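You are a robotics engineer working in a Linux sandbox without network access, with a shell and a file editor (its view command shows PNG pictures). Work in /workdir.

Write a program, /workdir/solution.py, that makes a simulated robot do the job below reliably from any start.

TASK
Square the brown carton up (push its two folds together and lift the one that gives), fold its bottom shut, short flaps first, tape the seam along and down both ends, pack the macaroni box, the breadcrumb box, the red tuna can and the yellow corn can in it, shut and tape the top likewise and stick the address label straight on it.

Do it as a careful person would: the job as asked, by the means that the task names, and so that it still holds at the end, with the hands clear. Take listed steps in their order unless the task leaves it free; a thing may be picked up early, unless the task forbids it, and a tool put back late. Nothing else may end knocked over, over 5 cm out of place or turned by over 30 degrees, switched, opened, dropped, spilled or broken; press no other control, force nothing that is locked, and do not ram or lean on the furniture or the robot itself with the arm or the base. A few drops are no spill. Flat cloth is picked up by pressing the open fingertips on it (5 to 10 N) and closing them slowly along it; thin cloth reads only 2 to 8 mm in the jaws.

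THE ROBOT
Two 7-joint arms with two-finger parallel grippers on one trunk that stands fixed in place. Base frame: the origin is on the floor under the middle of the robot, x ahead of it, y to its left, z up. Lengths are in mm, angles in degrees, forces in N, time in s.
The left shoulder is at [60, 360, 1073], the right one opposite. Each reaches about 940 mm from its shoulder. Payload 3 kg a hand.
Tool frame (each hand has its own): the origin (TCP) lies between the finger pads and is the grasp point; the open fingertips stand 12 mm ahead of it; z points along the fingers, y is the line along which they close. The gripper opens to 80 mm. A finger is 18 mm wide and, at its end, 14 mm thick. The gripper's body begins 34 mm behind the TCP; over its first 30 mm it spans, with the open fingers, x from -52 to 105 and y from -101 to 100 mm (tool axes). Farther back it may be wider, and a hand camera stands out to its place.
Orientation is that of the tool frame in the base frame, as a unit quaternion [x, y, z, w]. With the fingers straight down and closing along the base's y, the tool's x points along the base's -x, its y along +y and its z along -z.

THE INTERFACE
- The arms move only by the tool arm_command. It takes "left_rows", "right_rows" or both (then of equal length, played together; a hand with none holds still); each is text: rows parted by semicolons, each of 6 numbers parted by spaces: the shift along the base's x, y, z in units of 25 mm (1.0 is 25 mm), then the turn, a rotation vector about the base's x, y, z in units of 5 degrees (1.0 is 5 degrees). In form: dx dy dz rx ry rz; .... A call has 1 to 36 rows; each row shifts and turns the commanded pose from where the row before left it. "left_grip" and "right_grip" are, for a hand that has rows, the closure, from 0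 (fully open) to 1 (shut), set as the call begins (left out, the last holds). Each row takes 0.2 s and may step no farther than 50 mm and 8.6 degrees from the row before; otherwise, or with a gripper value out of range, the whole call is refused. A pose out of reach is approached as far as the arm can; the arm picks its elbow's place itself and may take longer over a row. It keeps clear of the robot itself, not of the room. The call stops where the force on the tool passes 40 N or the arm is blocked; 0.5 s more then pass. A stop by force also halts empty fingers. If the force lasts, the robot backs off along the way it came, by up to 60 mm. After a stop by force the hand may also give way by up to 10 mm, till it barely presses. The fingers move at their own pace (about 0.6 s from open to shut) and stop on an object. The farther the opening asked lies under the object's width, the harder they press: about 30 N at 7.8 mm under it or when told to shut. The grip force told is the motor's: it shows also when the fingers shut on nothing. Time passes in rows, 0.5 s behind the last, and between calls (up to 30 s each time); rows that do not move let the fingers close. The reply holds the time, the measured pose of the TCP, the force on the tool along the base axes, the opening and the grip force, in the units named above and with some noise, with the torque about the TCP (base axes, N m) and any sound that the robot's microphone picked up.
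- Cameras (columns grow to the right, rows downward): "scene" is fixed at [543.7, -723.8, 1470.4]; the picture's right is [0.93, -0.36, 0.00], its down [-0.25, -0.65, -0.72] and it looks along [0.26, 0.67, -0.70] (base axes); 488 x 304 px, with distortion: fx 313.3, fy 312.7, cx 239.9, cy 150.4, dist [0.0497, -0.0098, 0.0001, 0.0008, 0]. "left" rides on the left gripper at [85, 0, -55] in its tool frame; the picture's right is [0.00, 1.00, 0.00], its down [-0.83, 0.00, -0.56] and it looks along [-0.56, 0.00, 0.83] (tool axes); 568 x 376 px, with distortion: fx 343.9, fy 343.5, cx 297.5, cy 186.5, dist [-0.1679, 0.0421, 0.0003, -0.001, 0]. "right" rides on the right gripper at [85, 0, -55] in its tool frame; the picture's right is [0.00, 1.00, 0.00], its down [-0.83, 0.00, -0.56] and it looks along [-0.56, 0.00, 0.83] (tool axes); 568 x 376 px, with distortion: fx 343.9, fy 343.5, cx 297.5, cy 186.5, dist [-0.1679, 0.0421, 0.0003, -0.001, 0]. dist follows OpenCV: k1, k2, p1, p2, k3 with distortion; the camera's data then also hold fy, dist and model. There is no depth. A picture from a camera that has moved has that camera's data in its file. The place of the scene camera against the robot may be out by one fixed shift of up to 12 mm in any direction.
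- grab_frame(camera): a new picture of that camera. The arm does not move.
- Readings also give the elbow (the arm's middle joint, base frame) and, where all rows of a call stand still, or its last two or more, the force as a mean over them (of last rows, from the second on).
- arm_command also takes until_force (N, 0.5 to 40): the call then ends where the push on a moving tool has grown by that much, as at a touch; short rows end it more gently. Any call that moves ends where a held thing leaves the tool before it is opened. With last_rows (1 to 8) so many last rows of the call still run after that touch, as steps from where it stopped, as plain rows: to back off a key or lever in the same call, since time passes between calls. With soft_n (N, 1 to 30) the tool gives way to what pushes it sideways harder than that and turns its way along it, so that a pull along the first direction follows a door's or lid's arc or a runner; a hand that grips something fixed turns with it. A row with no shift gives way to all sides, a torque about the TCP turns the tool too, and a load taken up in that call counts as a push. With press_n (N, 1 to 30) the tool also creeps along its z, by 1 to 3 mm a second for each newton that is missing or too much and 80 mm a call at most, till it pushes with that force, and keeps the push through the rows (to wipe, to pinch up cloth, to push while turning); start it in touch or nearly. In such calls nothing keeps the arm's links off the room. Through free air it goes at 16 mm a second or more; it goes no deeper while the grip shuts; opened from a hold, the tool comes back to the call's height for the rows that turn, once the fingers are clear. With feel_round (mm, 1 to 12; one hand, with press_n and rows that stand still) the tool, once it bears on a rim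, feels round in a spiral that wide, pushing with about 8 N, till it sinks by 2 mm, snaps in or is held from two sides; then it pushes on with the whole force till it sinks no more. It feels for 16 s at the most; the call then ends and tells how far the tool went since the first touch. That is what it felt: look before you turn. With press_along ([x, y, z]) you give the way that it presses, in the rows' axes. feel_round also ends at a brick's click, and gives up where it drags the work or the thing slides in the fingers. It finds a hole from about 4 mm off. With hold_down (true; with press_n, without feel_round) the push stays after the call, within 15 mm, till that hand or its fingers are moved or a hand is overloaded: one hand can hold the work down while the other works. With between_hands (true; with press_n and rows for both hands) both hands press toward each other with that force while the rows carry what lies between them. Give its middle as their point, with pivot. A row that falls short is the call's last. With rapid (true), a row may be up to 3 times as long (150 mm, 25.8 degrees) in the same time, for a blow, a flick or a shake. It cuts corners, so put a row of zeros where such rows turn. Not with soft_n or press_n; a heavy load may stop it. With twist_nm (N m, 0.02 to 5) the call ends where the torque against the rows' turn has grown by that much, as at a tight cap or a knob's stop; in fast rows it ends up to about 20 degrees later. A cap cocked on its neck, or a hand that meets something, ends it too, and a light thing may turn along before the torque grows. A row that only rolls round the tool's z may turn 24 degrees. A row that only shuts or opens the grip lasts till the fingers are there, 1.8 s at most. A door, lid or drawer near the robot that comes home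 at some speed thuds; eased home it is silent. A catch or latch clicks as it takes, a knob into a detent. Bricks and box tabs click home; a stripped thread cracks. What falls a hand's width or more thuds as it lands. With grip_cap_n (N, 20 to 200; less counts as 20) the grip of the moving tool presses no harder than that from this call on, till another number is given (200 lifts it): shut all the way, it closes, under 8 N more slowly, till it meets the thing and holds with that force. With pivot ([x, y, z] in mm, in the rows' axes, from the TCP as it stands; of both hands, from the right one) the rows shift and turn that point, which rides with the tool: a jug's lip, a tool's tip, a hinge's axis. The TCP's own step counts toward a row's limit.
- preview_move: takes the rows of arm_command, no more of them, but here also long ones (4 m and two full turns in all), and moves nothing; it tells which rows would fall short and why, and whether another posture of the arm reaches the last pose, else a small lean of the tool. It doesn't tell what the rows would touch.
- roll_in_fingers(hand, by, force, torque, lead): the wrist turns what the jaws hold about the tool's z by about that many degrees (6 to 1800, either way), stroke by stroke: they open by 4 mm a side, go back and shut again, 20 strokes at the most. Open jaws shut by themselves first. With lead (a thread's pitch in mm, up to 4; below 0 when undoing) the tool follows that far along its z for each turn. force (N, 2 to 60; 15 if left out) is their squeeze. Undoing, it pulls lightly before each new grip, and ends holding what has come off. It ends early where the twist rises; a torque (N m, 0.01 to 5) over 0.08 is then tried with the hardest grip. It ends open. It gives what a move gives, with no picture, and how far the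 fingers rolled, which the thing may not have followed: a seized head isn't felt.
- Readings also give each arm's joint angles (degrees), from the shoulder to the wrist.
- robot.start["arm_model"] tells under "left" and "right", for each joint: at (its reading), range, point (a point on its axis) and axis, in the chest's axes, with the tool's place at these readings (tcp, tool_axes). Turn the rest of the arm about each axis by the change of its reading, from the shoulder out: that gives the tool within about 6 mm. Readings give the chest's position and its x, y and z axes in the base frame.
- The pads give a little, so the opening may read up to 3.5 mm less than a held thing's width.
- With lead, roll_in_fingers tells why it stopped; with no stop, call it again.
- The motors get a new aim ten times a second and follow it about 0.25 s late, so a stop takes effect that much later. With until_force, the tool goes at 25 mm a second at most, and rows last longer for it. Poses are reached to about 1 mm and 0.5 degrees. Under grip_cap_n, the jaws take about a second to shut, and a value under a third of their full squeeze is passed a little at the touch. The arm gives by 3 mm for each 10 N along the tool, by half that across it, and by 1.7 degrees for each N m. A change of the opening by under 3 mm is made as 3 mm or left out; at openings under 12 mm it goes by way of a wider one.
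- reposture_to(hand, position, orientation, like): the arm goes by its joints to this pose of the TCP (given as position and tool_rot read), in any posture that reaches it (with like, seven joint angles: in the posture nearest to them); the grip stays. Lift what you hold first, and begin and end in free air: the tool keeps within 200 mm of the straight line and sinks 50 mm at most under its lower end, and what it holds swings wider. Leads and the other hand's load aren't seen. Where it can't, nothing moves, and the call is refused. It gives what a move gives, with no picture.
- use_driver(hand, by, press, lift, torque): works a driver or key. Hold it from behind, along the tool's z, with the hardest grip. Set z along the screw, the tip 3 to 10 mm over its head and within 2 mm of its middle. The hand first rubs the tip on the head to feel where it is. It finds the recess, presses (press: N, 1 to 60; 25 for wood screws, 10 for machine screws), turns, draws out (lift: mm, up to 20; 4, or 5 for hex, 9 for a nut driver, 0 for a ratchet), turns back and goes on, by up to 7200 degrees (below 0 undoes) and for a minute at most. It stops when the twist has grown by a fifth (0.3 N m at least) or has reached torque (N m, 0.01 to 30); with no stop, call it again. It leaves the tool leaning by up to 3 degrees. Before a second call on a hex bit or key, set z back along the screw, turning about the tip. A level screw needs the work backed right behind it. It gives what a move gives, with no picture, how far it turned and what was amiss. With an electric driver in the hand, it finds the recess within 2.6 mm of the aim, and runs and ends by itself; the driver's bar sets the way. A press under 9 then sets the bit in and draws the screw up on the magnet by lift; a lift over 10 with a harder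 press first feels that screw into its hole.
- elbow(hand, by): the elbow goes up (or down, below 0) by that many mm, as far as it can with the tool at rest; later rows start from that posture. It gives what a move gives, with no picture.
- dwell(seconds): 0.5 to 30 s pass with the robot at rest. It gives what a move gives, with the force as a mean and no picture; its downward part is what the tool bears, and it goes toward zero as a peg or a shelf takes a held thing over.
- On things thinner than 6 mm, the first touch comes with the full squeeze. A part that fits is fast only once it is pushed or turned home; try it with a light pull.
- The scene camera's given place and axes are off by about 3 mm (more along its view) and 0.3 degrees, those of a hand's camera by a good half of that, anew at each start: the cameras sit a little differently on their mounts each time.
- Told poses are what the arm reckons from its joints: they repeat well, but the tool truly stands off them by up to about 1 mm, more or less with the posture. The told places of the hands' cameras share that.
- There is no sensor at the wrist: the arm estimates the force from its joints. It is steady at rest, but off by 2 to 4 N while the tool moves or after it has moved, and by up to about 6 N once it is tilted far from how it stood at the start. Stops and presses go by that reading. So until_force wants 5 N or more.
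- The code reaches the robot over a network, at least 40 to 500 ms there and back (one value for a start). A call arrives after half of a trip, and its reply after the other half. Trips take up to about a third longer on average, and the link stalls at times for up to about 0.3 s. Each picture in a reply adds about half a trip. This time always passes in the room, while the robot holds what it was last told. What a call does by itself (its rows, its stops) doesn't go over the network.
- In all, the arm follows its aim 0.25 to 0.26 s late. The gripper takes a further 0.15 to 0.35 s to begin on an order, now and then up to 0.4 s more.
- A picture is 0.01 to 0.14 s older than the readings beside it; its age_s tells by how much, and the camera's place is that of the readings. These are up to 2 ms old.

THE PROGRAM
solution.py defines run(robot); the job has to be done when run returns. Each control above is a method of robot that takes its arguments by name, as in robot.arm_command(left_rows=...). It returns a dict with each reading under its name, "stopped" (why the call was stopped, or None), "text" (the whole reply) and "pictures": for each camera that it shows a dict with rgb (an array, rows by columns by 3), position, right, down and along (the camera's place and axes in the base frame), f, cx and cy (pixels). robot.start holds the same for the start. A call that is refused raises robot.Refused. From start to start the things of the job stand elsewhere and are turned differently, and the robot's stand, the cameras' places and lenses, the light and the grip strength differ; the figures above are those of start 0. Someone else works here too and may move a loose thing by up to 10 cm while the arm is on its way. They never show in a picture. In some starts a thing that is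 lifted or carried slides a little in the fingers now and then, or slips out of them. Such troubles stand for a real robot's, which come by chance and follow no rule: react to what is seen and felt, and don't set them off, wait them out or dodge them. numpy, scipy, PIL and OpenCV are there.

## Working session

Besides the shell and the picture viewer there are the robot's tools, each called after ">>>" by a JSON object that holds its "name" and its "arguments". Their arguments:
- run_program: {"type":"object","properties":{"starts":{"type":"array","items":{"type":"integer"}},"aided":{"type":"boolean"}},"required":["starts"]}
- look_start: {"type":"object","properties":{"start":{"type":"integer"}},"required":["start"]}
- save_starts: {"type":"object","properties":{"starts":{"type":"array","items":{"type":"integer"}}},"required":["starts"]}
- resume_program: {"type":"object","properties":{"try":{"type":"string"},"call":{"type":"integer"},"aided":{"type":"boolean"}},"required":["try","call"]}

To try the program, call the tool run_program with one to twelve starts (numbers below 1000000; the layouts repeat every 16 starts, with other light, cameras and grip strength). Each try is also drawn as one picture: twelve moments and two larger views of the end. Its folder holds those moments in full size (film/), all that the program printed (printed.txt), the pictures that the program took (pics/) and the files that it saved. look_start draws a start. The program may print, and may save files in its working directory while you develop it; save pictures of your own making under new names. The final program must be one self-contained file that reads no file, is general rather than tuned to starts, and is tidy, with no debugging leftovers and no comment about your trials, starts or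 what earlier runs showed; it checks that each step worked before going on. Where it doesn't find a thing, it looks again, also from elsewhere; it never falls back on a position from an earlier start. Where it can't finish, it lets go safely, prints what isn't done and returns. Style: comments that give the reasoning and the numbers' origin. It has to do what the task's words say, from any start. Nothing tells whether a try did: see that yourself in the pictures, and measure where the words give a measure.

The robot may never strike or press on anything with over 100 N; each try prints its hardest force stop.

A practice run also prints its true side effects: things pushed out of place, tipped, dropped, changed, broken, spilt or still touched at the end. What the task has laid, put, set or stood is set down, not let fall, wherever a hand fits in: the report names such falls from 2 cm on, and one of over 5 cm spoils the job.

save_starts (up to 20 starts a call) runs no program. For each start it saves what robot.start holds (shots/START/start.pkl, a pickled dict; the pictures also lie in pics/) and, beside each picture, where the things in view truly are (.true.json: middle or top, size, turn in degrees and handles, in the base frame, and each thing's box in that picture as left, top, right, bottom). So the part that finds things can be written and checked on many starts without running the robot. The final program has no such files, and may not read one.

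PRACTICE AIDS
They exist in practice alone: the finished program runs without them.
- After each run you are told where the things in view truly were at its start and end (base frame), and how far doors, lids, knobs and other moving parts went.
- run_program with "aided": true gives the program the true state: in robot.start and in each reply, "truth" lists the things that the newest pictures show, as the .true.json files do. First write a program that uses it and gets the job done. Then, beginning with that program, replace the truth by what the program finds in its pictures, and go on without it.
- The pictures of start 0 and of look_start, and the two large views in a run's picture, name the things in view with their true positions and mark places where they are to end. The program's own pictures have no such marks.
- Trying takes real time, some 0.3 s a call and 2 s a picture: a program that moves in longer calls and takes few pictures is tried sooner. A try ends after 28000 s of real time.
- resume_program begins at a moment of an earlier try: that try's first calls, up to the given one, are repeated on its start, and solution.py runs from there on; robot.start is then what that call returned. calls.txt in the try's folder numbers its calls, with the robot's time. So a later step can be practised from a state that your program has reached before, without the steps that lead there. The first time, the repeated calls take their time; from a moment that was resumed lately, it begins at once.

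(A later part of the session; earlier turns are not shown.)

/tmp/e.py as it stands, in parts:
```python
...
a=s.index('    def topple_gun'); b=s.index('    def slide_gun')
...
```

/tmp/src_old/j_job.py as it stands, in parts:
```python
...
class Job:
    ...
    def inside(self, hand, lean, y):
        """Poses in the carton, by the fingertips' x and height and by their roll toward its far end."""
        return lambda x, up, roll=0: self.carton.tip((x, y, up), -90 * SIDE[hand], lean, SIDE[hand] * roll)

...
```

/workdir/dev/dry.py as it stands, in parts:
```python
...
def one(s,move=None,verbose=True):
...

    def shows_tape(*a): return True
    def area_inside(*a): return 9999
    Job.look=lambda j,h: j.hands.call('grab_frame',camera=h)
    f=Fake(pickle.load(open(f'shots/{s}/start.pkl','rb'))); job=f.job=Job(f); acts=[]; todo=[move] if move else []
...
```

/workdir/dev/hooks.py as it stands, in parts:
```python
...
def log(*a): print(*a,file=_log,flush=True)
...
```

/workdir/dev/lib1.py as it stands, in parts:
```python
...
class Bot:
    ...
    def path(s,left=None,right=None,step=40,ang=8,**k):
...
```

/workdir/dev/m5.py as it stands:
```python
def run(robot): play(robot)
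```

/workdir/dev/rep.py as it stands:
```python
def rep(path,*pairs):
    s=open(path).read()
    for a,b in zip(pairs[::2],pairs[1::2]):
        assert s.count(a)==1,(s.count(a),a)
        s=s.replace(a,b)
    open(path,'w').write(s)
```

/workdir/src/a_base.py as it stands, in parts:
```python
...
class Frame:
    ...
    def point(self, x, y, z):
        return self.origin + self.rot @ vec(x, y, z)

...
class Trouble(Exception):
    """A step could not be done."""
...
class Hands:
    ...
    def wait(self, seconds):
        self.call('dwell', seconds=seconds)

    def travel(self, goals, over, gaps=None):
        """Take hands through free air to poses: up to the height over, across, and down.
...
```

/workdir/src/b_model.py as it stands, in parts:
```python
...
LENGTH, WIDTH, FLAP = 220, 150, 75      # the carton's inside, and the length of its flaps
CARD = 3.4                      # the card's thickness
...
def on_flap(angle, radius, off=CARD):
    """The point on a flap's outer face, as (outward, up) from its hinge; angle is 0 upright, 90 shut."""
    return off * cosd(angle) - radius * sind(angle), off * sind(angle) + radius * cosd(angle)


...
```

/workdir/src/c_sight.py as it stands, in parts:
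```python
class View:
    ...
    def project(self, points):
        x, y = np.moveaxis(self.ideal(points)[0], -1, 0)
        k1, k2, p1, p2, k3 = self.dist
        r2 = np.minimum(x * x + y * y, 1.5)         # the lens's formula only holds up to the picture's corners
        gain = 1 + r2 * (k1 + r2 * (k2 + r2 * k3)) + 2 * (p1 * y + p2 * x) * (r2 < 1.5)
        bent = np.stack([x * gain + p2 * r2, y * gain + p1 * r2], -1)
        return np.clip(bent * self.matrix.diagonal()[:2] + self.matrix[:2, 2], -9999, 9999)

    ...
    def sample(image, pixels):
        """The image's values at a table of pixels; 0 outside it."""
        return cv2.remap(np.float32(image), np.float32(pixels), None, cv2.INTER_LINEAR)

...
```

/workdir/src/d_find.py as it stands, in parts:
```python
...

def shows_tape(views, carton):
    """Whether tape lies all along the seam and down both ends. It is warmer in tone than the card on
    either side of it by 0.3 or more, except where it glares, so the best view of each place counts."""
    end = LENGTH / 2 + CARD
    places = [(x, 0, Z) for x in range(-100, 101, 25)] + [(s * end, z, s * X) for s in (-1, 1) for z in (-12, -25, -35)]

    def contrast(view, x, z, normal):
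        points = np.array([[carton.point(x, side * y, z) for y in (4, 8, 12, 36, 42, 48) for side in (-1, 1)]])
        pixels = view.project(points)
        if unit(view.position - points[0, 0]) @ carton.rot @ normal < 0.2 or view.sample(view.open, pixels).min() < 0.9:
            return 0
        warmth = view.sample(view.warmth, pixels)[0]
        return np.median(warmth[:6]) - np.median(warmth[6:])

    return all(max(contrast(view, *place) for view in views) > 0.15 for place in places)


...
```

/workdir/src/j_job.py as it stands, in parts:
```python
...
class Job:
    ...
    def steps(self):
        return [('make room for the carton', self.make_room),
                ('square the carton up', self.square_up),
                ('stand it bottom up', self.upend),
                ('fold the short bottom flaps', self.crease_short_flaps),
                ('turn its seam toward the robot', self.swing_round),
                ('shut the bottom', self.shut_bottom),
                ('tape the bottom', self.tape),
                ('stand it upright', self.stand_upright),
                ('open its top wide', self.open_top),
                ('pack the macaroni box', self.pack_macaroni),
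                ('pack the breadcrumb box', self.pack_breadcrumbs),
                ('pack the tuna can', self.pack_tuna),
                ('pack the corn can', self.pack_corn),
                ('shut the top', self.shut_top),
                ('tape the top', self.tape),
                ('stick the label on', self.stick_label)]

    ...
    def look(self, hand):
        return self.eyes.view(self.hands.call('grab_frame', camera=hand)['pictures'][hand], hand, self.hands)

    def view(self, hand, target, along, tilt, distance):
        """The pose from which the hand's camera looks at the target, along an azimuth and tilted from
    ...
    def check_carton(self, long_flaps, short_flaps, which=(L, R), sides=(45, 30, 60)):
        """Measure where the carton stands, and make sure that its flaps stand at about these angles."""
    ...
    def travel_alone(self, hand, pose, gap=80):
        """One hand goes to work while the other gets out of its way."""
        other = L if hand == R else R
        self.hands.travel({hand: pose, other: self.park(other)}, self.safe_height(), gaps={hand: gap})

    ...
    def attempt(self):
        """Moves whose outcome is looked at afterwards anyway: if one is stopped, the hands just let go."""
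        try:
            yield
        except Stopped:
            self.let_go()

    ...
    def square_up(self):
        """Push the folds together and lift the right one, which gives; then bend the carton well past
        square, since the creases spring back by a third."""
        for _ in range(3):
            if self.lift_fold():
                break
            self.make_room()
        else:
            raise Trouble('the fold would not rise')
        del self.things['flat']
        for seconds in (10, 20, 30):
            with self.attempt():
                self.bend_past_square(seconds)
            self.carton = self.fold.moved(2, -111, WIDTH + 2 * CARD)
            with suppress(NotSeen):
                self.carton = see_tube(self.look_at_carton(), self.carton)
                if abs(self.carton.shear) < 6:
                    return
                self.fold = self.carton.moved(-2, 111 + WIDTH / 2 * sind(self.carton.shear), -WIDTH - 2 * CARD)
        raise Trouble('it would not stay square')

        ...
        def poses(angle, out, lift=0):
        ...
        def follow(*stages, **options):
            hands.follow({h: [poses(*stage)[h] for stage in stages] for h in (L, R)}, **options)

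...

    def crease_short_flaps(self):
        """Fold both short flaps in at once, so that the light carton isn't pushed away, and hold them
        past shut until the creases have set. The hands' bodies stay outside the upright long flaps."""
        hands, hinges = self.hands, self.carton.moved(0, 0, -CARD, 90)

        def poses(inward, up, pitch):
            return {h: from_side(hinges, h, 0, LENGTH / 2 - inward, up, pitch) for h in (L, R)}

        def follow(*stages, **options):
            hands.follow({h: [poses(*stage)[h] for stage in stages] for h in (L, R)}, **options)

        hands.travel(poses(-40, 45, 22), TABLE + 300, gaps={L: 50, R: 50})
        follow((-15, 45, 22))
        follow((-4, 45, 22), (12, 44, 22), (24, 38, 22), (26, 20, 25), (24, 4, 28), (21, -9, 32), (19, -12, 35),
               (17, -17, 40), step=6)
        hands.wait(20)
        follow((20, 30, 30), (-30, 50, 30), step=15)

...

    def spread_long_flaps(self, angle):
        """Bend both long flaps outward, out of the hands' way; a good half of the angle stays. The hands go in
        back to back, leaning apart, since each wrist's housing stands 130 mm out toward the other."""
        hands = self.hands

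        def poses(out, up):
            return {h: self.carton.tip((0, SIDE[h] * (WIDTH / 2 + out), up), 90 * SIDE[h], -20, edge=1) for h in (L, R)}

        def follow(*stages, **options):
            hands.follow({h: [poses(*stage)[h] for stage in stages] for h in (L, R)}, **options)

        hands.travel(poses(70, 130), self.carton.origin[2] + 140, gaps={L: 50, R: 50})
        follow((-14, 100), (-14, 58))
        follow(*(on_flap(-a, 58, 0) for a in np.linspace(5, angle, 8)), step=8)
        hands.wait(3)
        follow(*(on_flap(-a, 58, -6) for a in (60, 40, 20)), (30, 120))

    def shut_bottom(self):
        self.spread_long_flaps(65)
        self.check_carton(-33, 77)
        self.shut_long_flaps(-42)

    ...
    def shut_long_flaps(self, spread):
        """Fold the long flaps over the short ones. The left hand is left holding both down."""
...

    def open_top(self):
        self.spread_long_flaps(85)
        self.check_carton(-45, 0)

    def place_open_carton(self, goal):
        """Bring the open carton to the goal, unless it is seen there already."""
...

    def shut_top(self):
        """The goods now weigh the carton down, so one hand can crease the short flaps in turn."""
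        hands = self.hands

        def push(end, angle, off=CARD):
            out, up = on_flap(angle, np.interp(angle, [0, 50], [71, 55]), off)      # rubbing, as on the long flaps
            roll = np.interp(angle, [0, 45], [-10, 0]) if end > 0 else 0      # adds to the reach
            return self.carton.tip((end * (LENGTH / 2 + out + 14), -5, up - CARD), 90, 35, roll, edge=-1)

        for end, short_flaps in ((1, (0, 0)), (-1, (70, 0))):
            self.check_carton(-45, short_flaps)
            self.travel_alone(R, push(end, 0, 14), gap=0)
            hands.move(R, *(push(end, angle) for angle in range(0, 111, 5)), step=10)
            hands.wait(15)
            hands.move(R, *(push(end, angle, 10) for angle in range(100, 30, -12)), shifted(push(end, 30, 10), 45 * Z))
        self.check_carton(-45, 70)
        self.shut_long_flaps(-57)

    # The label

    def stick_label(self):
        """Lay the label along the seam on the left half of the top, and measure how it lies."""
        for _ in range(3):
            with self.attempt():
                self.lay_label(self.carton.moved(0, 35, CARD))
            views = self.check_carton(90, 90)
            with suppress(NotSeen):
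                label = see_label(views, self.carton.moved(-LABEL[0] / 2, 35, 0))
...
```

```bash
cd /workdir; python3 - <<'E'
import sys; sys.path.insert(0,'dev')
from rep import rep
rep('src/d_find.py',
'''def shows_tape(views, carton):''',
'''def shows_short_flaps_down(view, carton):
    """Whether both short flaps lie at 55 degrees or more. From above, each is then a lit face whose edge stands
    out against the dark inside."""
    def light(end, angle, radius):
        out, up = on_flap(angle, radius)
        points = np.array([carton.point(end * (LENGTH / 2 + out), y, up - CARD) for y in range(-50, 51, 10)])
        return np.log(view.sample(view.rgb.mean(2), [view.project(points)])[0] + 10)

    steps = [max(np.median(light(end, angle, FLAP - 5) - light(end, angle, FLAP + 6)) for angle in range(55, 91, 5))
             for end in (1, -1)]
    return min(steps) > 0.2


def shows_tape(views, carton):''')
rep('src/j_job.py',
"('fold the short bottom flaps', self.crease_short_flaps),",
"('fold the short bottom flaps', lambda: self.fold_short_flaps(self.crease_together, 0)),",
'''    def crease_short_flaps(self):
''',
'''    def fold_short_flaps(self, crease, long_flaps):
        """Crease the short flaps, and again unless both are seen to stay down."""
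        for _ in range(3):
            with self.attempt():
                crease()
            self.check_carton(long_flaps, 74)
            self.travel_alone(R, self.view(R, self.carton.point(0, 0, -60), self.carton.yaw - 90, 0, 300))
            if shows_short_flaps_down(self.look(R), self.carton):
                return
        raise Trouble('the short flaps would not stay down')

    def crease_together(self):
''',
'''    def spread_long_flaps(self, angle):''','''    def spread_long_flaps(self, angle, stays, short_flaps):''',
'''        hands.travel(poses(70, 130), self.carton.origin[2] + 140, gaps={L: 50, R: 50})
        follow((-14, 100), (-14, 58))
        follow(*(on_flap(-a, 58, 0) for a in np.linspace(5, angle, 8)), step=8)
        hands.wait(3)
        follow(*(on_flap(-a, 58, -6) for a in (60, 40, 20)), (30, 120))
''',
'''        for _ in range(3):
            with self.attempt():
                hands.travel(poses(70, 130), self.carton.origin[2] + 140, gaps={L: 50, R: 50})
                follow((-14, 100), (-14, 58))
                follow(*(on_flap(-a, 58, 0) for a in np.linspace(5, angle, 8)), step=8)
                hands.wait(3)
                follow(*(on_flap(-a, 58, -6) for a in (60, 40, 20)), (30, 120))
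            with suppress(NotSeen):
                self.check_carton(-stays, short_flaps)
                return
        raise Trouble('the long flaps would not stay spread')
''',
'''        self.spread_long_flaps(65)
        self.check_carton(-33, 77)
''','''        self.spread_long_flaps(65, 33, 77)
''',
'''    def open_top(self):
        self.spread_long_flaps(85)
        self.check_carton(-45, 0)

''','',
"('open its top wide', self.open_top),","('open its top wide', lambda: self.spread_long_flaps(85, 45, 0)),",
'''    def shut_top(self):
        """The goods now''','''    def shut_top(self):
        self.fold_short_flaps(self.crease_in_turn, -45)
        self.shut_long_flaps(-57)

    def crease_in_turn(self):
        """The goods now''',
'''        self.check_carton(-45, 70)
        self.shut_long_flaps(-57)

    # The label''','''
    # The label''')
rep('dev/dry.py',"    def shows_tape(*a): return True\n","    def shows_tape(*a): return True\n    def shows_short_flaps_down(*a): return True\n")
open('dev/stubs.py','a').write('''
def flap_steps(view,carton):
    def light(end, angle, radius):
        out, up = on_flap(angle, radius)
        points = np.array([carton.point(end * (LENGTH / 2 + out), y, up - CARD) for y in range(-50, 51, 10)])
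        return np.log(view.sample(view.rgb.mean(2), [view.project(points)])[0] + 10)
    return [' '.join('%.2f'%np.median(light(end, angle, FLAP - 5) - light(end, angle, FLAP + 6)) for angle in range(55, 91, 5)) for end in (1, -1)]
_ssf=shows_short_flaps_down
def shows_short_flaps_down(view,carton):
    log('SEE flaps',_ssf(view,carton),flap_steps(view,carton)); return True
_ai=area_inside
def area_inside(view,carton,*a):
    r=_ai(view,carton,*a); log('SEE inside',a[0],r,'flaps',_ssf(view,carton),flap_steps(view,carton)); return r
''')
E
sed -n 128,150p dev/dry.py; W=110 timeout 560 dev/d 2>&1 | cut -c1-150 | head -40
```

```text
                B=job.things['flat'].at(Frame(u.origin+t*(v.origin-u.origin),u.yaw+t*(v.yaw-u.yaw)))
                for n,th in job.things.items():
                    if n!='flat': d[n]=min(d.get(n,99),B.distance(th.outline()))
        acts.append('slide %s y%.0f %s'%((goal.origin-a.origin)[:2],a.yaw,{n[:4]:int(x) for n,x in d.items() if x<6} or '')); osl(goal)
    job.slide_flat=sl
    ok=True; t0=time.process_time()
    for i,(name,step) in enumerate(job.steps()):
        f.step=name
        if move and i in (1,2,3,4,5,6,7,8):
            job.carton=job.work.moved(0,0,UPRIGHT_RIM-TABLE); job.things.pop('flat',0); continue
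        if move and i>12: break
        try: step()
        except Trouble as e: acts.append('FAILED %s: %s'%(name,e)); ok=False; break
        except KeyError:
            if move: return None
            raise
    if todo: return None
    if verbose or not ok: print('layout',s,move or '','t%.0f'%f.t,f.calls,f.pics,'cpu%.0f'%(time.process_time()-t0),'work',job.work.origin[:2],'; '.join(acts),flush=True)
    if verbose:
        for k,(v,x) in f.notes.items(): print('    ',*k,'%.0f'%v,x)
    return ok
import time; WIDE=4
if __name__=='__main__':
Traceback (most recent call last):
 File "/workdir/dev/dry.py", line 151, in <module>
 for s in map(int,sys.argv[1:] or range(16)): one(s)
 ~~~^^^
 File "/workdir/dev/dry.py", line 139, in one
 try: step()
 ~~~~^^
 File "<string>", line 873, in <lambda>
 File "<string>", line 1361, in fold_short_flaps
 File "<string>", line 800, in shows_short_flaps_down
 File "<string>", line 800, in <genexpr>
 File "<string>", line 798, in light
AttributeError: 'dict' object has no attribute 'sample'
Traceback (most recent call last):
 File "/workdir/dev/dry.py", line 151, in <module>
 for s in map(int,sys.argv[1:] or range(16)): one(s)
 ~~~^^^
 File "/workdir/dev/dry.py", line 139, in one
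 try: step()
 ~~~~^^
 File "<string>", line 873, in <lambda>
 File "<string>", line 1361, in fold_short_flaps
 File "<string>", line 800, in shows_short_flaps_down
 File "<string>", line 800, in <genexpr>
 File "<string>", line 798, in light
AttributeError: 'dict' object has no attribute 'sample'
Traceback (most recent call last):
 File "/workdir/dev/dry.py", line 151, in <module>
 for s in map(int,sys.argv[1:] or range(16)): one(s)
 ~~~^^^
 File "/workdir/dev/dry.py", line 139, in one
 try: step()
 ~~~~^^
 File "<string>", line 873, in <lambda>
 File "<string>", line 1361, in fold_short_flaps
 File "<string>", line 800, in shows_short_flaps_down
 File "<string>", line 800, in <genexpr>
 File "<string>", line 798, in light
AttributeError: 'dict' object has no attribute 'sample'
Traceback (most recent call last):
```

```bash
cd /workdir; sed -i 's/^\(.*global .*shows_tape\)/\1,shows_short_flaps_down/' dev/dry.py; grep -n "global" dev/dry.py; timeout 560 dev/d 2>&1 | cut -c1-90 | sed 's/^layout.* \(FAILED.*\)/\1/' | grep -v "^layout" | sort | uniq -c | sort -rn | head -20; grep -c FAILED /tmp/dry_*.txt | grep -v ":0"
```

```text
81:    global W,see_table,see_flat,see_goods,see_gun,see_label,see_carton,see_tube,shows_tape,shows_short_flaps_down,area_inside
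      1  tape/roll:809 IK right -4 [ 378 -194 977] q[ 65 -34 -73 170 90 53 -63]
      1  make_room/slide_goods:304 right near macaroni box -6 [ 879 -154 794]
      1  make_room/slide_goods:304 right near breadcrumb box -1 [ 860 -338 788]
      1  make_room/slide_goods:304 left near macaroni box -11 [868 -18 794]
      1  make_room/shift_goods:255 right near breadcrumb box -7 [ 829 -321 780]
      1  make_room/shift_goods:255 left near tuna can -6 [721 63 782]
      1  make_room/shift_goods:255 left near corn can -3 [586 68 784]
```

```bash
cd /workdir; dev/b m5.py; cp -r src /tmp/src_bak_1700
```

```text
(no output)
```

>>> {"name": "run_program", "arguments": {"starts": [315,400,401,402,403,404,405,406,407,408,409,410], "aided": true}}

```text
start 315: the program ran to its end; ended at 838 s after 337 calls; force stops 0; side effects: none; picture: runs/098_start315/film.png
truly, at the start (base frame, mm): brown carton middle [723.0, -125.0, 752.0], turned -90.0 degrees; macaroni box middle [917.0, -98.0, 770.0], turned 162.0 degrees; brown carton inside top [678.0, -125.0, 828.0], turned -90.0 degrees; breadcrumb box middle [922.0, -239.0, 767.0], turned 145.0 degrees; red tuna can middle [578.0, 109.0, 769.0], turned 2.0 degrees; yellow corn can middle [645.0, 199.0, 771.0], turned 38.0 degrees; address label middle [848.0, 145.0, 825.0], turned -90.0 degrees; brown carton back bottom flap middle [634.0, -275.0, 761.0], turned to 0.0 degrees (shut 90.0, open 0.0); brown carton right bottom flap middle [638.0, -310.0, 754.0], turned to -0.0 degrees (shut 90.0, open 0.0); brown carton front bottom flap middle [634.0, -125.0, 752.0], turned to 0.0 degrees (shut 90.0, open 0.0); brown carton left bottom flap middle [638.0, -90.0, 758.0], turned to 0.0 degrees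 (shut 90.0, open 0.0); brown carton back wall middle [723.0, -275.0, 761.0], turned to 178.0 degrees (shut 90.0, open 0.0); label feeder middle [874.0, 145.0, 787.0], turned -90.0 degrees; brown carton left wall middle [723.0, -90.0, 758.0], turned to 2.0 degrees (shut 90.0, open 0.0); brown carton back top flap middle [812.0, -275.0, 761.0], turned to 0.0 degrees (shut 90.0, open 0.0); red tape gun middle [747.0, -496.0, 779.0], turned 10.0 degrees
truly, at the end (base frame, mm): brown carton middle [678.0, -201.0, 802.0], turned 178.0 degrees; address label middle [678.0, -89.0, 855.0], turned -92.0 degrees; brown carton right top flap middle [603.0, -121.0, 849.0], turned to 89.9 degrees (shut 90.0, open 0.0); brown carton back top flap middle [675.0, -86.0, 853.0], turned to 90.2 degrees (shut 90.0, open 0.0); brown carton front top flap middle [679.0, -163.0, 853.0], turned to 90.2 degrees (shut 90.0, open 0.0); brown carton right wall middle [565.0, -121.0, 802.0], turned to 87.4 degrees (shut 90.0, open 0.0); brown carton back wall middle [676.0, -48.0, 802.0], turned to 92.6 degrees (shut 90.0, open 0.0); brown carton left top flap middle [751.0, -128.0, 849.0], turned to 89.9 degrees (shut 90.0, open 0.0); brown carton left wall middle [789.0, -127.0, 802.0], turned to 87.4 degrees (shut 90.0, open 0.0)
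truly, parts that move: brown carton back bottom flap turns from 90 (shut) to 0 (open) degrees: 0 at the start, -62.6 to 90.3 on the way, 90 at the end; brown carton right bottom flap turns from 90 (shut) to 0 (open) degrees: -0 at the start, -0.8 to 125.1 on the way, 89.7 at the end; brown carton front bottom flap turns from 90 (shut) to 0 (open) degrees: 0 at the start, -63.7 to 90.3 on the way, 90 at the end; brown carton left bottom flap turns from 90 (shut) to 0 (open) degrees: 0 at the start, 0 to 126.2 on the way, 89.7 at the end; brown carton back wall turns from 90 (shut) to 0 (open) degrees: 178 at the start, 45 to 178 on the way, 92.6 at the end; brown carton left wall turns from 90 (shut) to 0 (open) degrees: 2 at the start, 2 to 135 on the way, 87.4 at the end; brown carton back top flap turns from 90 (shut) to 0 (open) degrees: 0 at the start, -82.7 to 90.3 on the way, 90.2 at the end; brown carton front top flap turns from 90 (shut) to 0 (open) degrees: 0 at the start, -82.5 to 90.3 on the way, 90.2 at the end

start 400: the program ran to its end; ended at 952 s after 402 calls; force stops 0; side effects: breadcrumb box was let fall 2 cm into its place; picture: runs/098_start400/film.png
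truly, at the start (base frame, mm): brown carton middle [718.0, -132.0, 752.0], turned -92.0 degrees; macaroni box middle [911.0, -155.0, 770.0], turned 178.0 degrees; brown carton inside top [673.0, -130.0, 828.0], turned -92.0 degrees; breadcrumb box middle [900.0, -293.0, 767.0], turned -114.0 degrees; red tuna can middle [740.0, 151.0, 769.0], turned 91.0 degrees; yellow corn can middle [752.0, 65.0, 771.0], turned -135.0 degrees; address label middle [853.0, 63.0, 825.0], turned -94.0 degrees; brown carton back bottom flap middle [623.0, -278.0, 761.0], turned to 0.0 degrees (shut 90.0, open 0.0); brown carton front bottom flap middle [629.0, -128.0, 752.0], turned to 0.0 degrees (shut 90.0, open 0.0); brown carton back wall middle [711.0, -281.0, 761.0], turned to 178.0 degrees (shut 90.0, open 0.0); brown carton left bottom flap middle [634.0, -93.0, 758.0], turned to 0.0 degrees (shut 90.0, open 0.0); brown carton left wall middle [719.0, -96.0, 758.0], turned to 2.0 degrees (shut 90.0, open 0.0); brown carton back top flap middle [800.0, -285.0, 761.0], turned to 0.0 degrees (shut 90.0, open 0.0); brown carton front top flap middle [807.0, -135.0, 752.0], turned to 0.0 degrees (shut 90.0, open 0.0); brown carton left top flap middle [804.0, -100.0, 758.0], turned to 0.0 degrees (shut 90.0, open 0.0); red tape gun middle [772.0, -467.0, 779.0], turned 15.0 degrees
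truly, at the end (base frame, mm): brown carton middle [674.0, -208.0, 802.0], turned 178.0 degrees; address label middle [673.0, -97.0, 855.0], turned -92.0 degrees; brown carton right top flap middle [600.0, -127.0, 849.0], turned to 89.9 degrees (shut 90.0, open 0.0); brown carton back top flap middle [672.0, -93.0, 853.0], turned to 90.2 degrees (shut 90.0, open 0.0); brown carton front top flap middle [676.0, -170.0, 853.0], turned to 90.2 degrees (shut 90.0, open 0.0); brown carton right wall middle [562.0, -127.0, 802.0], turned to 87.4 degrees (shut 90.0, open 0.0); brown carton back wall middle [673.0, -55.0, 802.0], turned to 92.6 degrees (shut 90.0, open 0.0); brown carton left top flap middle [747.0, -136.0, 849.0], turned to 89.9 degrees (shut 90.0, open 0.0); brown carton left wall middle [786.0, -136.0, 802.0], turned to 87.4 degrees (shut 90.0, open 0.0)
truly, parts that move: brown carton back bottom flap turns from 90 (shut) to 0 (open) degrees: 0 at the start, -62.5 to 90.3 on the way, 90 at the end; brown carton front bottom flap turns from 90 (shut) to 0 (open) degrees: 0 at the start, -64 to 90.3 on the way, 90 at the end; brown carton back wall turns from 90 (shut) to 0 (open) degrees: 178 at the start, 45 to 178 on the way, 92.6 at the end; brown carton left bottom flap turns from 90 (shut) to 0 (open) degrees: 0 at the start, 0 to 123.8 on the way, 89.7 at the end; brown carton left wall turns from 90 (shut) to 0 (open) degrees: 2 at the start, 2 to 135 on the way, 87.4 at the end; brown carton back top flap turns from 90 (shut) to 0 (open) degrees: 0 at the start, -83.6 to 90.3 on the way, 90.2 at the end; brown carton front top flap turns from 90 (shut) to 0 (open) degrees: 0 at the start, -83.7 to 90.3 on the way, 90.2 at the end; brown carton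 left top flap turns from 90 (shut) to 0 (open) degrees: 0 at the start, 0 to 115.1 on the way, 89.9 at the end
The right hand has lost what it held.
The right hand has lost what it held.

start 401: the program ran to its end; ended at 912 s after 375 calls; force stops 0; side effects: none; picture: runs/098_start401/film.png
truly, at the start (base frame, mm): brown carton middle [723.0, -275.0, 752.0], turned -90.0 degrees; macaroni box middle [915.0, -227.0, 770.0], turned -168.0 degrees; brown carton inside top [678.0, -275.0, 828.0], turned -90.0 degrees; breadcrumb box middle [909.0, -411.0, 767.0], turned -99.0 degrees; red tuna can middle [589.0, -2.0, 769.0], turned 174.0 degrees; yellow corn can middle [741.0, -17.0, 771.0], turned 44.0 degrees; address label middle [848.0, -5.0, 825.0], turned -90.0 degrees; label feeder middle [874.0, -5.0, 787.0], turned -90.0 degrees; brown carton back bottom flap middle [634.0, -425.0, 761.0], turned to 0.0 degrees (shut 90.0, open 0.0); brown carton front bottom flap middle [634.0, -275.0, 752.0], turned to 0.0 degrees (shut 90.0, open 0.0); brown carton left bottom flap middle [638.0, -240.0, 758.0], turned to 0.0 degrees (shut 90.0, open 0.0); brown carton right bottom flap middle [638.0, -460.0, 754.0], turned to -0.0 degrees (shut 90.0, open 0.0); brown carton left wall middle [723.0, -240.0, 758.0], turned to 2.0 degrees (shut 90.0, open 0.0)
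truly, at the end (base frame, mm): brown carton middle [678.0, -253.0, 802.0], turned 179.0 degrees; address label middle [674.0, -141.0, 855.0], turned -92.0 degrees; brown carton right top flap middle [603.0, -173.0, 849.0], turned to 89.9 degrees (shut 90.0, open 0.0); brown carton back top flap middle [674.0, -137.0, 853.0], turned to 90.2 degrees (shut 90.0, open 0.0); brown carton front top flap middle [679.0, -214.0, 853.0], turned to 90.2 degrees (shut 90.0, open 0.0); brown carton right wall middle [565.0, -174.0, 802.0], turned to 87.7 degrees (shut 90.0, open 0.0); brown carton back wall middle [675.0, -99.0, 802.0], turned to 92.3 degrees (shut 90.0, open 0.0); brown carton left top flap middle [750.0, -178.0, 849.0], turned to 89.9 degrees (shut 90.0, open 0.0); brown carton left wall middle [788.0, -178.0, 802.0], turned to 87.7 degrees (shut 90.0, open 0.0)
truly, parts that move: brown carton back bottom flap turns from 90 (shut) to 0 (open) degrees: 0 at the start, -62.6 to 90.3 on the way, 90 at the end; brown carton front bottom flap turns from 90 (shut) to 0 (open) degrees: 0 at the start, -64.3 to 90.3 on the way, 90 at the end; brown carton left bottom flap turns from 90 (shut) to 0 (open) degrees: 0 at the start, 0 to 125.3 on the way, 89.7 at the end; brown carton right bottom flap turns from 90 (shut) to 0 (open) degrees: -0 at the start, -2.6 to 128.1 on the way, 89.7 at the end; brown carton left wall turns from 90 (shut) to 0 (open) degrees: 2 at the start, 2 to 135 on the way, 87.7 at the end; brown carton back wall turns from 90 (shut) to 0 (open) degrees: 178 at the start, 45 to 178 on the way, 92.3 at the end; brown carton right wall turns from 90 (shut) to 0 (open) degrees: 2 at the start, 2 to 135 on the way, 87.7 at the end; brown carton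 back top flap turns from 90 (shut) to 0 (open) degrees: 0 at the start, -81.6 to 90.3 on the way, 90.2 at the end

start 402: the program ran to its end; ended at 962 s after 343 calls; force stops 0; side effects: none; picture: runs/098_start402/film.png
truly, at the start (base frame, mm): brown carton middle [688.0, -141.0, 752.0], turned -74.0 degrees; macaroni box middle [721.0, 25.0, 770.0], turned 3.0 degrees; brown carton inside top [646.0, -154.0, 828.0], turned -74.0 degrees; breadcrumb box middle [924.0, -220.0, 767.0], turned 150.0 degrees; red tuna can middle [631.0, 215.0, 769.0], turned 33.0 degrees; yellow corn can middle [762.0, 115.0, 771.0], turned -27.0 degrees; address label middle [879.0, 50.0, 825.0], turned -105.0 degrees; brown carton back bottom flap middle [646.0, -310.0, 761.0], turned to 0.0 degrees (shut 90.0, open 0.0); label feeder middle [904.0, 43.0, 787.0], turned -105.0 degrees; brown carton front bottom flap middle [603.0, -166.0, 752.0], turned to 0.0 degrees (shut 90.0, open 0.0); brown carton left top flap middle [760.0, -83.0, 758.0], turned to 0.0 degrees (shut 90.0, open 0.0); brown carton left bottom flap middle [597.0, -131.0, 758.0], turned to 0.0 degrees (shut 90.0, open 0.0); brown carton left wall middle [678.0, -107.0, 758.0], turned to 2.0 degrees (shut 90.0, open 0.0); brown carton right bottom flap middle [659.0, -343.0, 754.0], turned to -0.0 degrees (shut 90.0, open 0.0); brown carton front top flap middle [774.0, -116.0, 752.0], turned to 0.0 degrees (shut 90.0, open 0.0); brown carton back wall middle [731.0, -285.0, 761.0], turned to 178.0 degrees (shut 90.0, open 0.0)
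truly, at the end (base frame, mm): brown carton middle [668.0, -213.0, 802.0], turned 178.0 degrees; address label middle [666.0, -103.0, 855.0], turned -92.0 degrees; brown carton right top flap middle [594.0, -133.0, 849.0], turned to 89.9 degrees (shut 90.0, open 0.0); brown carton back top flap middle [666.0, -98.0, 853.0], turned to 90.2 degrees (shut 90.0, open 0.0); brown carton front top flap middle [669.0, -175.0, 853.0], turned to 90.2 degrees (shut 90.0, open 0.0); brown carton right wall middle [556.0, -133.0, 802.0], turned to 87.6 degrees (shut 90.0, open 0.0); brown carton back wall middle [667.0, -60.0, 802.0], turned to 92.4 degrees (shut 90.0, open 0.0); brown carton left top flap middle [741.0, -140.0, 849.0], turned to 89.9 degrees (shut 90.0, open 0.0); brown carton left wall middle [779.0, -140.0, 802.0], turned to 87.6 degrees (shut 90.0, open 0.0)
truly, parts that move: brown carton back bottom flap turns from 90 (shut) to 0 (open) degrees: 0 at the start, -63.7 to 90.3 on the way, 90 at the end; brown carton front bottom flap turns from 90 (shut) to 0 (open) degrees: 0 at the start, -62.5 to 90.3 on the way, 90 at the end; brown carton left top flap turns from 90 (shut) to 0 (open) degrees: 0 at the start, 0 to 112.6 on the way, 89.9 at the end; brown carton left bottom flap turns from 90 (shut) to 0 (open) degrees: 0 at the start, 0 to 128.1 on the way, 89.7 at the end; brown carton left wall turns from 90 (shut) to 0 (open) degrees: 2 at the start, 2 to 135 on the way, 87.6 at the end; brown carton right bottom flap turns from 90 (shut) to 0 (open) degrees: -0 at the start, -0 to 123.7 on the way, 89.7 at the end; brown carton front top flap turns from 90 (shut) to 0 (open) degrees: 0 at the start, -81.9 to 90.3 on the way, 90.2 at the end; brown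 carton back wall turns from 90 (shut) to 0 (open) degrees: 178 at the start, 45 to 178 on the way, 92.4 at the end

start 403: the program ran to its end; ended at 978 s after 361 calls; force stops 0; side effects: none; picture: runs/098_start403/film.png
truly, at the start (base frame, mm): brown carton middle [723.0, -25.0, 752.0], turned -90.0 degrees; macaroni box middle [893.0, 37.0, 770.0], turned 79.0 degrees; brown carton inside top [678.0, -25.0, 828.0], turned -90.0 degrees; breadcrumb box middle [928.0, -194.0, 767.0], turned -89.0 degrees; red tuna can middle [689.0, 276.0, 769.0], turned 143.0 degrees; yellow corn can middle [588.0, 251.0, 771.0], turned 16.0 degrees; address label middle [848.0, 245.0, 825.0], turned -90.0 degrees; brown carton back bottom flap middle [634.0, -175.0, 761.0], turned to 0.0 degrees (shut 90.0, open 0.0); brown carton back wall middle [723.0, -175.0, 761.0], turned to 178.0 degrees (shut 90.0, open 0.0); brown carton front bottom flap middle [634.0, -25.0, 752.0], turned to 0.0 degrees (shut 90.0, open 0.0); brown carton left bottom flap middle [638.0, 10.0, 758.0], turned to 0.0 degrees (shut 90.0, open 0.0); brown carton back top flap middle [812.0, -175.0, 761.0], turned to 0.0 degrees (shut 90.0, open 0.0); brown carton left wall middle [723.0, 10.0, 758.0], turned to 2.0 degrees (shut 90.0, open 0.0); brown carton front top flap middle [812.0, -25.0, 752.0], turned to 0.0 degrees (shut 90.0, open 0.0); brown carton left top flap middle [808.0, 10.0, 758.0], turned to 0.0 degrees (shut 90.0, open 0.0); red tape gun middle [747.0, -396.0, 779.0], turned 10.0 degrees
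truly, at the end (base frame, mm): brown carton middle [673.0, -100.0, 802.0], turned 178.0 degrees; address label middle [672.0, 10.0, 855.0], turned -91.0 degrees; brown carton right top flap middle [598.0, -20.0, 849.0], turned to 89.8 degrees (shut 90.0, open 0.0); brown carton back top flap middle [669.0, 15.0, 853.0], turned to 90.1 degrees (shut 90.0, open 0.0); brown carton front top flap middle [674.0, -62.0, 853.0], turned to 90.1 degrees (shut 90.0, open 0.0); brown carton right wall middle [560.0, -20.0, 802.0], turned to 87.4 degrees (shut 90.0, open 0.0); brown carton back wall middle [670.0, 54.0, 802.0], turned to 92.6 degrees (shut 90.0, open 0.0); brown carton left top flap middle [745.0, -27.0, 849.0], turned to 89.8 degrees (shut 90.0, open 0.0); brown carton left wall middle [783.0, -26.0, 802.0], turned to 87.4 degrees (shut 90.0, open 0.0)
truly, parts that move: brown carton back bottom flap turns from 90 (shut) to 0 (open) degrees: 0 at the start, -62.9 to 90.3 on the way, 90 at the end; brown carton back wall turns from 90 (shut) to 0 (open) degrees: 178 at the start, 45 to 178 on the way, 92.6 at the end; brown carton front bottom flap turns from 90 (shut) to 0 (open) degrees: 0 at the start, -63.4 to 90.3 on the way, 90 at the end; brown carton left bottom flap turns from 90 (shut) to 0 (open) degrees: 0 at the start, 0 to 128.2 on the way, 89.7 at the end; brown carton back top flap turns from 90 (shut) to 0 (open) degrees: 0 at the start, -83.5 to 90.3 on the way, 90.1 at the end; brown carton left wall turns from 90 (shut) to 0 (open) degrees: 2 at the start, 2 to 135 on the way, 87.4 at the end; brown carton front top flap turns from 90 (shut) to 0 (open) degrees: 0 at the start, -83.2 to 90.3 on the way, 90.1 at the end; brown carton left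 top flap turns from 90 (shut) to 0 (open) degrees: 0 at the start, 0 to 112.4 on the way, 89.8 at the end

start 404: the program ran to its end; ended at 1066 s after 420 calls; force stops 0; side effects: none; picture: runs/098_start404/film.png
truly, at the start (base frame, mm): macaroni box middle [924.0, -263.0, 770.0], turned -142.0 degrees; brown carton inside top [678.0, -325.0, 828.0], turned -90.0 degrees; breadcrumb box middle [924.0, -450.0, 767.0], turned 175.0 degrees; red tuna can middle [765.0, -9.0, 769.0], turned 10.0 degrees; yellow corn can middle [605.0, -130.0, 771.0], turned -32.0 degrees; address label middle [848.0, -55.0, 825.0], turned -90.0 degrees; brown carton front bottom flap middle [634.0, -325.0, 752.0], turned to 0.0 degrees (shut 90.0, open 0.0); brown carton back bottom flap middle [634.0, -475.0, 761.0], turned to 0.0 degrees (shut 90.0, open 0.0); brown carton left bottom flap middle [638.0, -290.0, 758.0], turned to 0.0 degrees (shut 90.0, open 0.0); brown carton right bottom flap middle [638.0, -510.0, 754.0], turned to -0.0 degrees (shut 90.0, open 0.0); brown carton back wall middle [723.0, -475.0, 761.0], turned to 178.0 degrees (shut 90.0, open 0.0); brown carton left wall middle [723.0, -290.0, 758.0], turned to 2.0 degrees (shut 90.0, open 0.0)
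truly, at the end (base frame, mm): brown carton middle [678.0, -269.0, 802.0], turned 178.0 degrees; address label middle [676.0, -157.0, 855.0], turned -93.0 degrees; brown carton right top flap middle [605.0, -188.0, 849.0], turned to 89.9 degrees (shut 90.0, open 0.0); brown carton back top flap middle [677.0, -153.0, 853.0], turned to 90.2 degrees (shut 90.0, open 0.0); brown carton front top flap middle [680.0, -231.0, 853.0], turned to 90.2 degrees (shut 90.0, open 0.0); brown carton right wall middle [567.0, -188.0, 802.0], turned to 87.5 degrees (shut 90.0, open 0.0); brown carton back wall middle [678.0, -115.0, 802.0], turned to 92.5 degrees (shut 90.0, open 0.0); brown carton left top flap middle [752.0, -196.0, 849.0], turned to 89.9 degrees (shut 90.0, open 0.0); brown carton left wall middle [790.0, -196.0, 802.0], turned to 87.5 degrees (shut 90.0, open 0.0)
truly, parts that move: brown carton front bottom flap turns from 90 (shut) to 0 (open) degrees: 0 at the start, -63 to 90.3 on the way, 90 at the end; brown carton back bottom flap turns from 90 (shut) to 0 (open) degrees: 0 at the start, -62.9 to 90.3 on the way, 90 at the end; brown carton left bottom flap turns from 90 (shut) to 0 (open) degrees: 0 at the start, 0 to 128.5 on the way, 89.7 at the end; brown carton right bottom flap turns from 90 (shut) to 0 (open) degrees: -0 at the start, -1.4 to 125.8 on the way, 89.7 at the end; brown carton back wall turns from 90 (shut) to 0 (open) degrees: 178 at the start, 45 to 178 on the way, 92.5 at the end; brown carton left wall turns from 90 (shut) to 0 (open) degrees: 2 at the start, 2 to 135 on the way, 87.5 at the end; brown carton left top flap turns from 90 (shut) to 0 (open) degrees: 0 at the start, 0 to 113 on the way, 89.9 at the end; brown carton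 back top flap turns from 90 (shut) to 0 (open) degrees: 0 at the start, -82.8 to 90.3 on the way, 90.2 at the end
The left hand has lost what it held.
The left hand has lost what it held.

start 405: the program ran to its end; ended at 1017 s after 385 calls; force stops 0; side effects: none; picture: runs/098_start405/film.png
truly, at the start (base frame, mm): brown carton middle [723.0, -225.0, 752.0], turned -90.0 degrees; macaroni box middle [919.0, -110.0, 770.0], turned 51.0 degrees; brown carton inside top [678.0, -225.0, 828.0], turned -90.0 degrees; breadcrumb box middle [939.0, -292.0, 767.0], turned -68.0 degrees; red tuna can middle [752.0, 11.0, 769.0], turned -93.0 degrees; yellow corn can middle [634.0, 60.0, 771.0], turned 133.0 degrees; address label middle [848.0, 45.0, 825.0], turned -90.0 degrees; brown carton back bottom flap middle [634.0, -375.0, 761.0], turned to 0.0 degrees (shut 90.0, open 0.0); brown carton front bottom flap middle [634.0, -225.0, 752.0], turned to 0.0 degrees (shut 90.0, open 0.0); brown carton left bottom flap middle [638.0, -190.0, 758.0], turned to 0.0 degrees (shut 90.0, open 0.0); brown carton back wall middle [723.0, -375.0, 761.0], turned to 178.0 degrees (shut 90.0, open 0.0); brown carton left wall middle [723.0, -190.0, 758.0], turned to 2.0 degrees (shut 90.0, open 0.0); brown carton back top flap middle [812.0, -375.0, 761.0], turned to 0.0 degrees (shut 90.0, open 0.0); brown carton front top flap middle [812.0, -225.0, 752.0], turned to 0.0 degrees (shut 90.0, open 0.0); brown carton left top flap middle [808.0, -190.0, 758.0], turned to 0.0 degrees (shut 90.0, open 0.0); label feeder middle [874.0, 45.0, 787.0], turned -90.0 degrees
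truly, at the end (base frame, mm): brown carton middle [677.0, -250.0, 802.0], turned 179.0 degrees; address label middle [673.0, -139.0, 855.0], turned -91.0 degrees; brown carton right top flap middle [601.0, -171.0, 849.0], turned to 89.9 degrees (shut 90.0, open 0.0); brown carton back top flap middle [672.0, -135.0, 853.0], turned to 90.2 degrees (shut 90.0, open 0.0); brown carton front top flap middle [678.0, -212.0, 853.0], turned to 90.2 degrees (shut 90.0, open 0.0); brown carton right wall middle [563.0, -172.0, 802.0], turned to 87.5 degrees (shut 90.0, open 0.0); brown carton back wall middle [672.0, -96.0, 802.0], turned to 92.5 degrees (shut 90.0, open 0.0); brown carton left top flap middle [748.0, -176.0, 849.0], turned to 89.9 degrees (shut 90.0, open 0.0); brown carton left wall middle [787.0, -174.0, 802.0], turned to 87.5 degrees (shut 90.0, open 0.0)
truly, parts that move: brown carton back bottom flap turns from 90 (shut) to 0 (open) degrees: 0 at the start, -63.2 to 90.3 on the way, 90 at the end; brown carton front bottom flap turns from 90 (shut) to 0 (open) degrees: 0 at the start, -63.3 to 90.3 on the way, 90 at the end; brown carton left bottom flap turns from 90 (shut) to 0 (open) degrees: 0 at the start, 0 to 126.3 on the way, 89.7 at the end; brown carton back wall turns from 90 (shut) to 0 (open) degrees: 178 at the start, 45 to 178 on the way, 92.5 at the end; brown carton left wall turns from 90 (shut) to 0 (open) degrees: 2 at the start, 2 to 135 on the way, 87.5 at the end; brown carton back top flap turns from 90 (shut) to 0 (open) degrees: 0 at the start, -83 to 90.3 on the way, 90.2 at the end; brown carton front top flap turns from 90 (shut) to 0 (open) degrees: 0 at the start, -82.7 to 90.3 on the way, 90.2 at the end; brown carton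 left top flap turns from 90 (shut) to 0 (open) degrees: 0 at the start, 0 to 113 on the way, 89.9 at the end
The right hand has lost what it held.
The right hand has lost what it held.
The left hand has lost what it held.

start 406: the program ran to its end; ended at 941 s after 347 calls; force stops 0; side effects: none; picture: runs/098_start406/film.png
truly, at the start (base frame, mm): brown carton middle [661.0, -131.0, 752.0], turned -73.0 degrees; macaroni box middle [926.0, -165.0, 770.0], turned 75.0 degrees; brown carton inside top [618.0, -144.0, 828.0], turned -73.0 degrees; breadcrumb box middle [920.0, -310.0, 767.0], turned 9.0 degrees; red tuna can middle [783.0, 64.0, 769.0], turned -161.0 degrees; yellow corn can middle [700.0, 169.0, 771.0], turned -120.0 degrees; address label middle [888.0, 78.0, 825.0], turned -92.0 degrees; brown carton back bottom flap middle [619.0, -300.0, 761.0], turned to 0.0 degrees (shut 90.0, open 0.0); brown carton front bottom flap middle [576.0, -157.0, 752.0], turned to 0.0 degrees (shut 90.0, open 0.0); brown carton left bottom flap middle [570.0, -122.0, 758.0], turned to 0.0 degrees (shut 90.0, open 0.0); brown carton right bottom flap middle [632.0, -333.0, 754.0], turned to -0.0 degrees (shut 90.0, open 0.0); brown carton left top flap middle [732.0, -73.0, 758.0], turned to 0.0 degrees (shut 90.0, open 0.0); brown carton left wall middle [651.0, -98.0, 758.0], turned to 2.0 degrees (shut 90.0, open 0.0); brown carton back wall middle [704.0, -275.0, 761.0], turned to 178.0 degrees (shut 90.0, open 0.0); brown carton front top flap middle [746.0, -106.0, 752.0], turned to 0.0 degrees (shut 90.0, open 0.0); label feeder middle [914.0, 77.0, 787.0], turned -92.0 degrees
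truly, at the end (base frame, mm): brown carton middle [679.0, -204.0, 802.0], turned 178.0 degrees; address label middle [677.0, -92.0, 855.0], turned -92.0 degrees; brown carton right top flap middle [605.0, -123.0, 849.0], turned to 89.9 degrees (shut 90.0, open 0.0); brown carton front top flap middle [680.0, -166.0, 853.0], turned to 90.2 degrees (shut 90.0, open 0.0); brown carton back top flap middle [676.0, -89.0, 853.0], turned to 90.2 degrees (shut 90.0, open 0.0); brown carton right wall middle [566.0, -124.0, 802.0], turned to 87.5 degrees (shut 90.0, open 0.0); brown carton back wall middle [677.0, -51.0, 802.0], turned to 92.5 degrees (shut 90.0, open 0.0); brown carton left top flap middle [752.0, -131.0, 849.0], turned to 89.9 degrees (shut 90.0, open 0.0); brown carton left wall middle [790.0, -131.0, 802.0], turned to 87.5 degrees (shut 90.0, open 0.0)
truly, parts that move: brown carton back bottom flap turns from 90 (shut) to 0 (open) degrees: 0 at the start, -63.8 to 90.3 on the way, 90 at the end; brown carton front bottom flap turns from 90 (shut) to 0 (open) degrees: 0 at the start, -64.8 to 90.3 on the way, 90 at the end; brown carton left bottom flap turns from 90 (shut) to 0 (open) degrees: 0 at the start, 0 to 127.4 on the way, 89.7 at the end; brown carton right bottom flap turns from 90 (shut) to 0 (open) degrees: -0 at the start, -0.5 to 128.4 on the way, 89.7 at the end; brown carton left top flap turns from 90 (shut) to 0 (open) degrees: 0 at the start, 0 to 114.2 on the way, 89.9 at the end; brown carton left wall turns from 90 (shut) to 0 (open) degrees: 2 at the start, 2 to 135 on the way, 87.5 at the end; brown carton back wall turns from 90 (shut) to 0 (open) degrees: 178 at the start, 45 to 178 on the way, 92.5 at the end; brown carton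 front top flap turns from 90 (shut) to 0 (open) degrees: 0 at the start, -84 to 90.3 on the way, 90.2 at the end

start 407: the program ran to its end; ended at 946 s after 367 calls; force stops 0; side effects: none; picture: runs/098_start407/film.png
truly, at the start (base frame, mm): brown carton middle [735.0, -298.0, 752.0], turned -92.0 degrees; macaroni box middle [924.0, -173.0, 770.0], turned -70.0 degrees; brown carton inside top [690.0, -297.0, 828.0], turned -92.0 degrees; breadcrumb box middle [925.0, -389.0, 767.0], turned 1.0 degrees; red tuna can middle [634.0, -107.0, 769.0], turned 131.0 degrees; yellow corn can middle [668.0, 37.0, 771.0], turned -89.0 degrees; address label middle [839.0, -8.0, 825.0], turned -85.0 degrees; brown carton front bottom flap middle [646.0, -295.0, 752.0], turned to 0.0 degrees (shut 90.0, open 0.0); brown carton left bottom flap middle [651.0, -260.0, 758.0], turned to 0.0 degrees (shut 90.0, open 0.0); brown carton back bottom flap middle [641.0, -445.0, 761.0], turned to 0.0 degrees (shut 90.0, open 0.0); brown carton right bottom flap middle [644.0, -480.0, 754.0], turned to -0.0 degrees (shut 90.0, open 0.0); brown carton left wall middle [736.0, -263.0, 758.0], turned to 2.0 degrees (shut 90.0, open 0.0); brown carton back wall middle [730.0, -448.0, 761.0], turned to 178.0 degrees (shut 90.0, open 0.0)
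truly, at the end (base frame, mm): brown carton middle [682.0, -253.0, 802.0], turned 179.0 degrees; address label middle [679.0, -142.0, 855.0], turned -91.0 degrees; brown carton right top flap middle [606.0, -173.0, 849.0], turned to 89.8 degrees (shut 90.0, open 0.0); brown carton back top flap middle [677.0, -137.0, 853.0], turned to 90.1 degrees (shut 90.0, open 0.0); brown carton front top flap middle [682.0, -214.0, 853.0], turned to 90.1 degrees (shut 90.0, open 0.0); brown carton right wall middle [568.0, -174.0, 802.0], turned to 87.5 degrees (shut 90.0, open 0.0); brown carton back wall middle [677.0, -99.0, 802.0], turned to 92.5 degrees (shut 90.0, open 0.0); brown carton left top flap middle [753.0, -178.0, 849.0], turned to 89.8 degrees (shut 90.0, open 0.0); brown carton left wall middle [791.0, -177.0, 802.0], turned to 87.5 degrees (shut 90.0, open 0.0)
truly, parts that move: brown carton front bottom flap turns from 90 (shut) to 0 (open) degrees: 0 at the start, -63.7 to 90.3 on the way, 90 at the end; brown carton left bottom flap turns from 90 (shut) to 0 (open) degrees: 0 at the start, 0 to 124.4 on the way, 89.7 at the end; brown carton back bottom flap turns from 90 (shut) to 0 (open) degrees: 0 at the start, -62.1 to 90.3 on the way, 90 at the end; brown carton right bottom flap turns from 90 (shut) to 0 (open) degrees: -0 at the start, -1.3 to 127.8 on the way, 89.7 at the end; brown carton left wall turns from 90 (shut) to 0 (open) degrees: 2 at the start, 2 to 135 on the way, 87.5 at the end; brown carton back wall turns from 90 (shut) to 0 (open) degrees: 178 at the start, 45 to 178 on the way, 92.5 at the end; brown carton back top flap turns from 90 (shut) to 0 (open) degrees: 0 at the start, -82.3 to 90.3 on the way, 90.1 at the end; brown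 carton left top flap turns from 90 (shut) to 0 (open) degrees: 0 at the start, 0 to 115.6 on the way, 89.8 at the end

start 408: the program ran to its end; ended at 895 s after 369 calls; force stops 0; side effects: none; picture: runs/098_start408/film.png
truly, at the start (base frame, mm): brown carton middle [706.0, -48.0, 752.0], turned -94.0 degrees; macaroni box middle [913.0, -88.0, 770.0], turned 174.0 degrees; brown carton inside top [661.0, -44.0, 828.0], turned -94.0 degrees; breadcrumb box middle [882.0, -182.0, 767.0], turned 9.0 degrees; red tuna can middle [649.0, 137.0, 769.0], turned 130.0 degrees; yellow corn can middle [915.0, 127.0, 771.0], turned 164.0 degrees; address label middle [756.0, 235.0, 825.0], turned -74.0 degrees; brown carton back bottom flap middle [606.0, -190.0, 761.0], turned to 0.0 degrees (shut 90.0, open 0.0); brown carton back wall middle [694.0, -197.0, 761.0], turned to 178.0 degrees (shut 90.0, open 0.0); brown carton back top flap middle [783.0, -204.0, 761.0], turned to 0.0 degrees (shut 90.0, open 0.0); red tape gun middle [809.0, -371.0, 779.0], turned 6.0 degrees; label feeder middle [781.0, 242.0, 787.0], turned -74.0 degrees; brown carton front bottom flap middle [617.0, -41.0, 752.0], turned to 0.0 degrees (shut 90.0, open 0.0); brown carton left bottom flap middle [624.0, -6.0, 758.0], turned to 0.0 degrees (shut 90.0, open 0.0); brown carton left wall middle [708.0, -13.0, 758.0], turned to 2.0 degrees (shut 90.0, open 0.0); brown carton front top flap middle [794.0, -54.0, 752.0], turned to 0.0 degrees (shut 90.0, open 0.0)
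truly, at the end (base frame, mm): brown carton middle [676.0, -119.0, 802.0], turned 179.0 degrees; address label middle [673.0, -8.0, 855.0], turned -91.0 degrees; brown carton right top flap middle [602.0, -39.0, 849.0], turned to 89.9 degrees (shut 90.0, open 0.0); brown carton back top flap middle [673.0, -4.0, 853.0], turned to 90.2 degrees (shut 90.0, open 0.0); brown carton front top flap middle [677.0, -81.0, 853.0], turned to 90.2 degrees (shut 90.0, open 0.0); brown carton right wall middle [563.0, -40.0, 802.0], turned to 87.5 degrees (shut 90.0, open 0.0); brown carton back wall middle [674.0, 34.0, 802.0], turned to 92.5 degrees (shut 90.0, open 0.0); brown carton left top flap middle [749.0, -46.0, 849.0], turned to 89.9 degrees (shut 90.0, open 0.0); brown carton back bottom flap middle [673.0, -4.0, 752.0], turned to 90.0 degrees (shut 90.0, open 0.0); brown carton left wall middle [787.0, -45.0, 802.0], turned to 87.5 degrees (shut 90.0, open 0.0); label feeder middle [781.0, 242.0, 787.0], turned -74.0 degrees
truly, parts that move: brown carton back bottom flap turns from 90 (shut) to 0 (open) degrees: 0 at the start, -62.4 to 90.3 on the way, 90 at the end; brown carton back wall turns from 90 (shut) to 0 (open) degrees: 178 at the start, 45 to 178 on the way, 92.5 at the end; brown carton back top flap turns from 90 (shut) to 0 (open) degrees: 0 at the start, -81.7 to 90.3 on the way, 90.2 at the end; brown carton front bottom flap turns from 90 (shut) to 0 (open) degrees: 0 at the start, -63.4 to 90.3 on the way, 90 at the end; brown carton left bottom flap turns from 90 (shut) to 0 (open) degrees: 0 at the start, 0 to 126 on the way, 89.7 at the end; brown carton left wall turns from 90 (shut) to 0 (open) degrees: 2 at the start, 2 to 135 on the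 way, 87.5 at the end; brown carton front top flap turns from 90 (shut) to 0 (open) degrees: 0 at the start, -82 to 90.3 on the way, 90.2 at the end; brown carton right bottom flap turns from 90 (shut) to 0 (open) degrees: -0 at the start, -0.9 to 125.9 on the way, 89.7 at the end

start 409: the program ran to its end; ended at 906 s after 380 calls; force stops 0; side effects: none; picture: runs/098_start409/film.png
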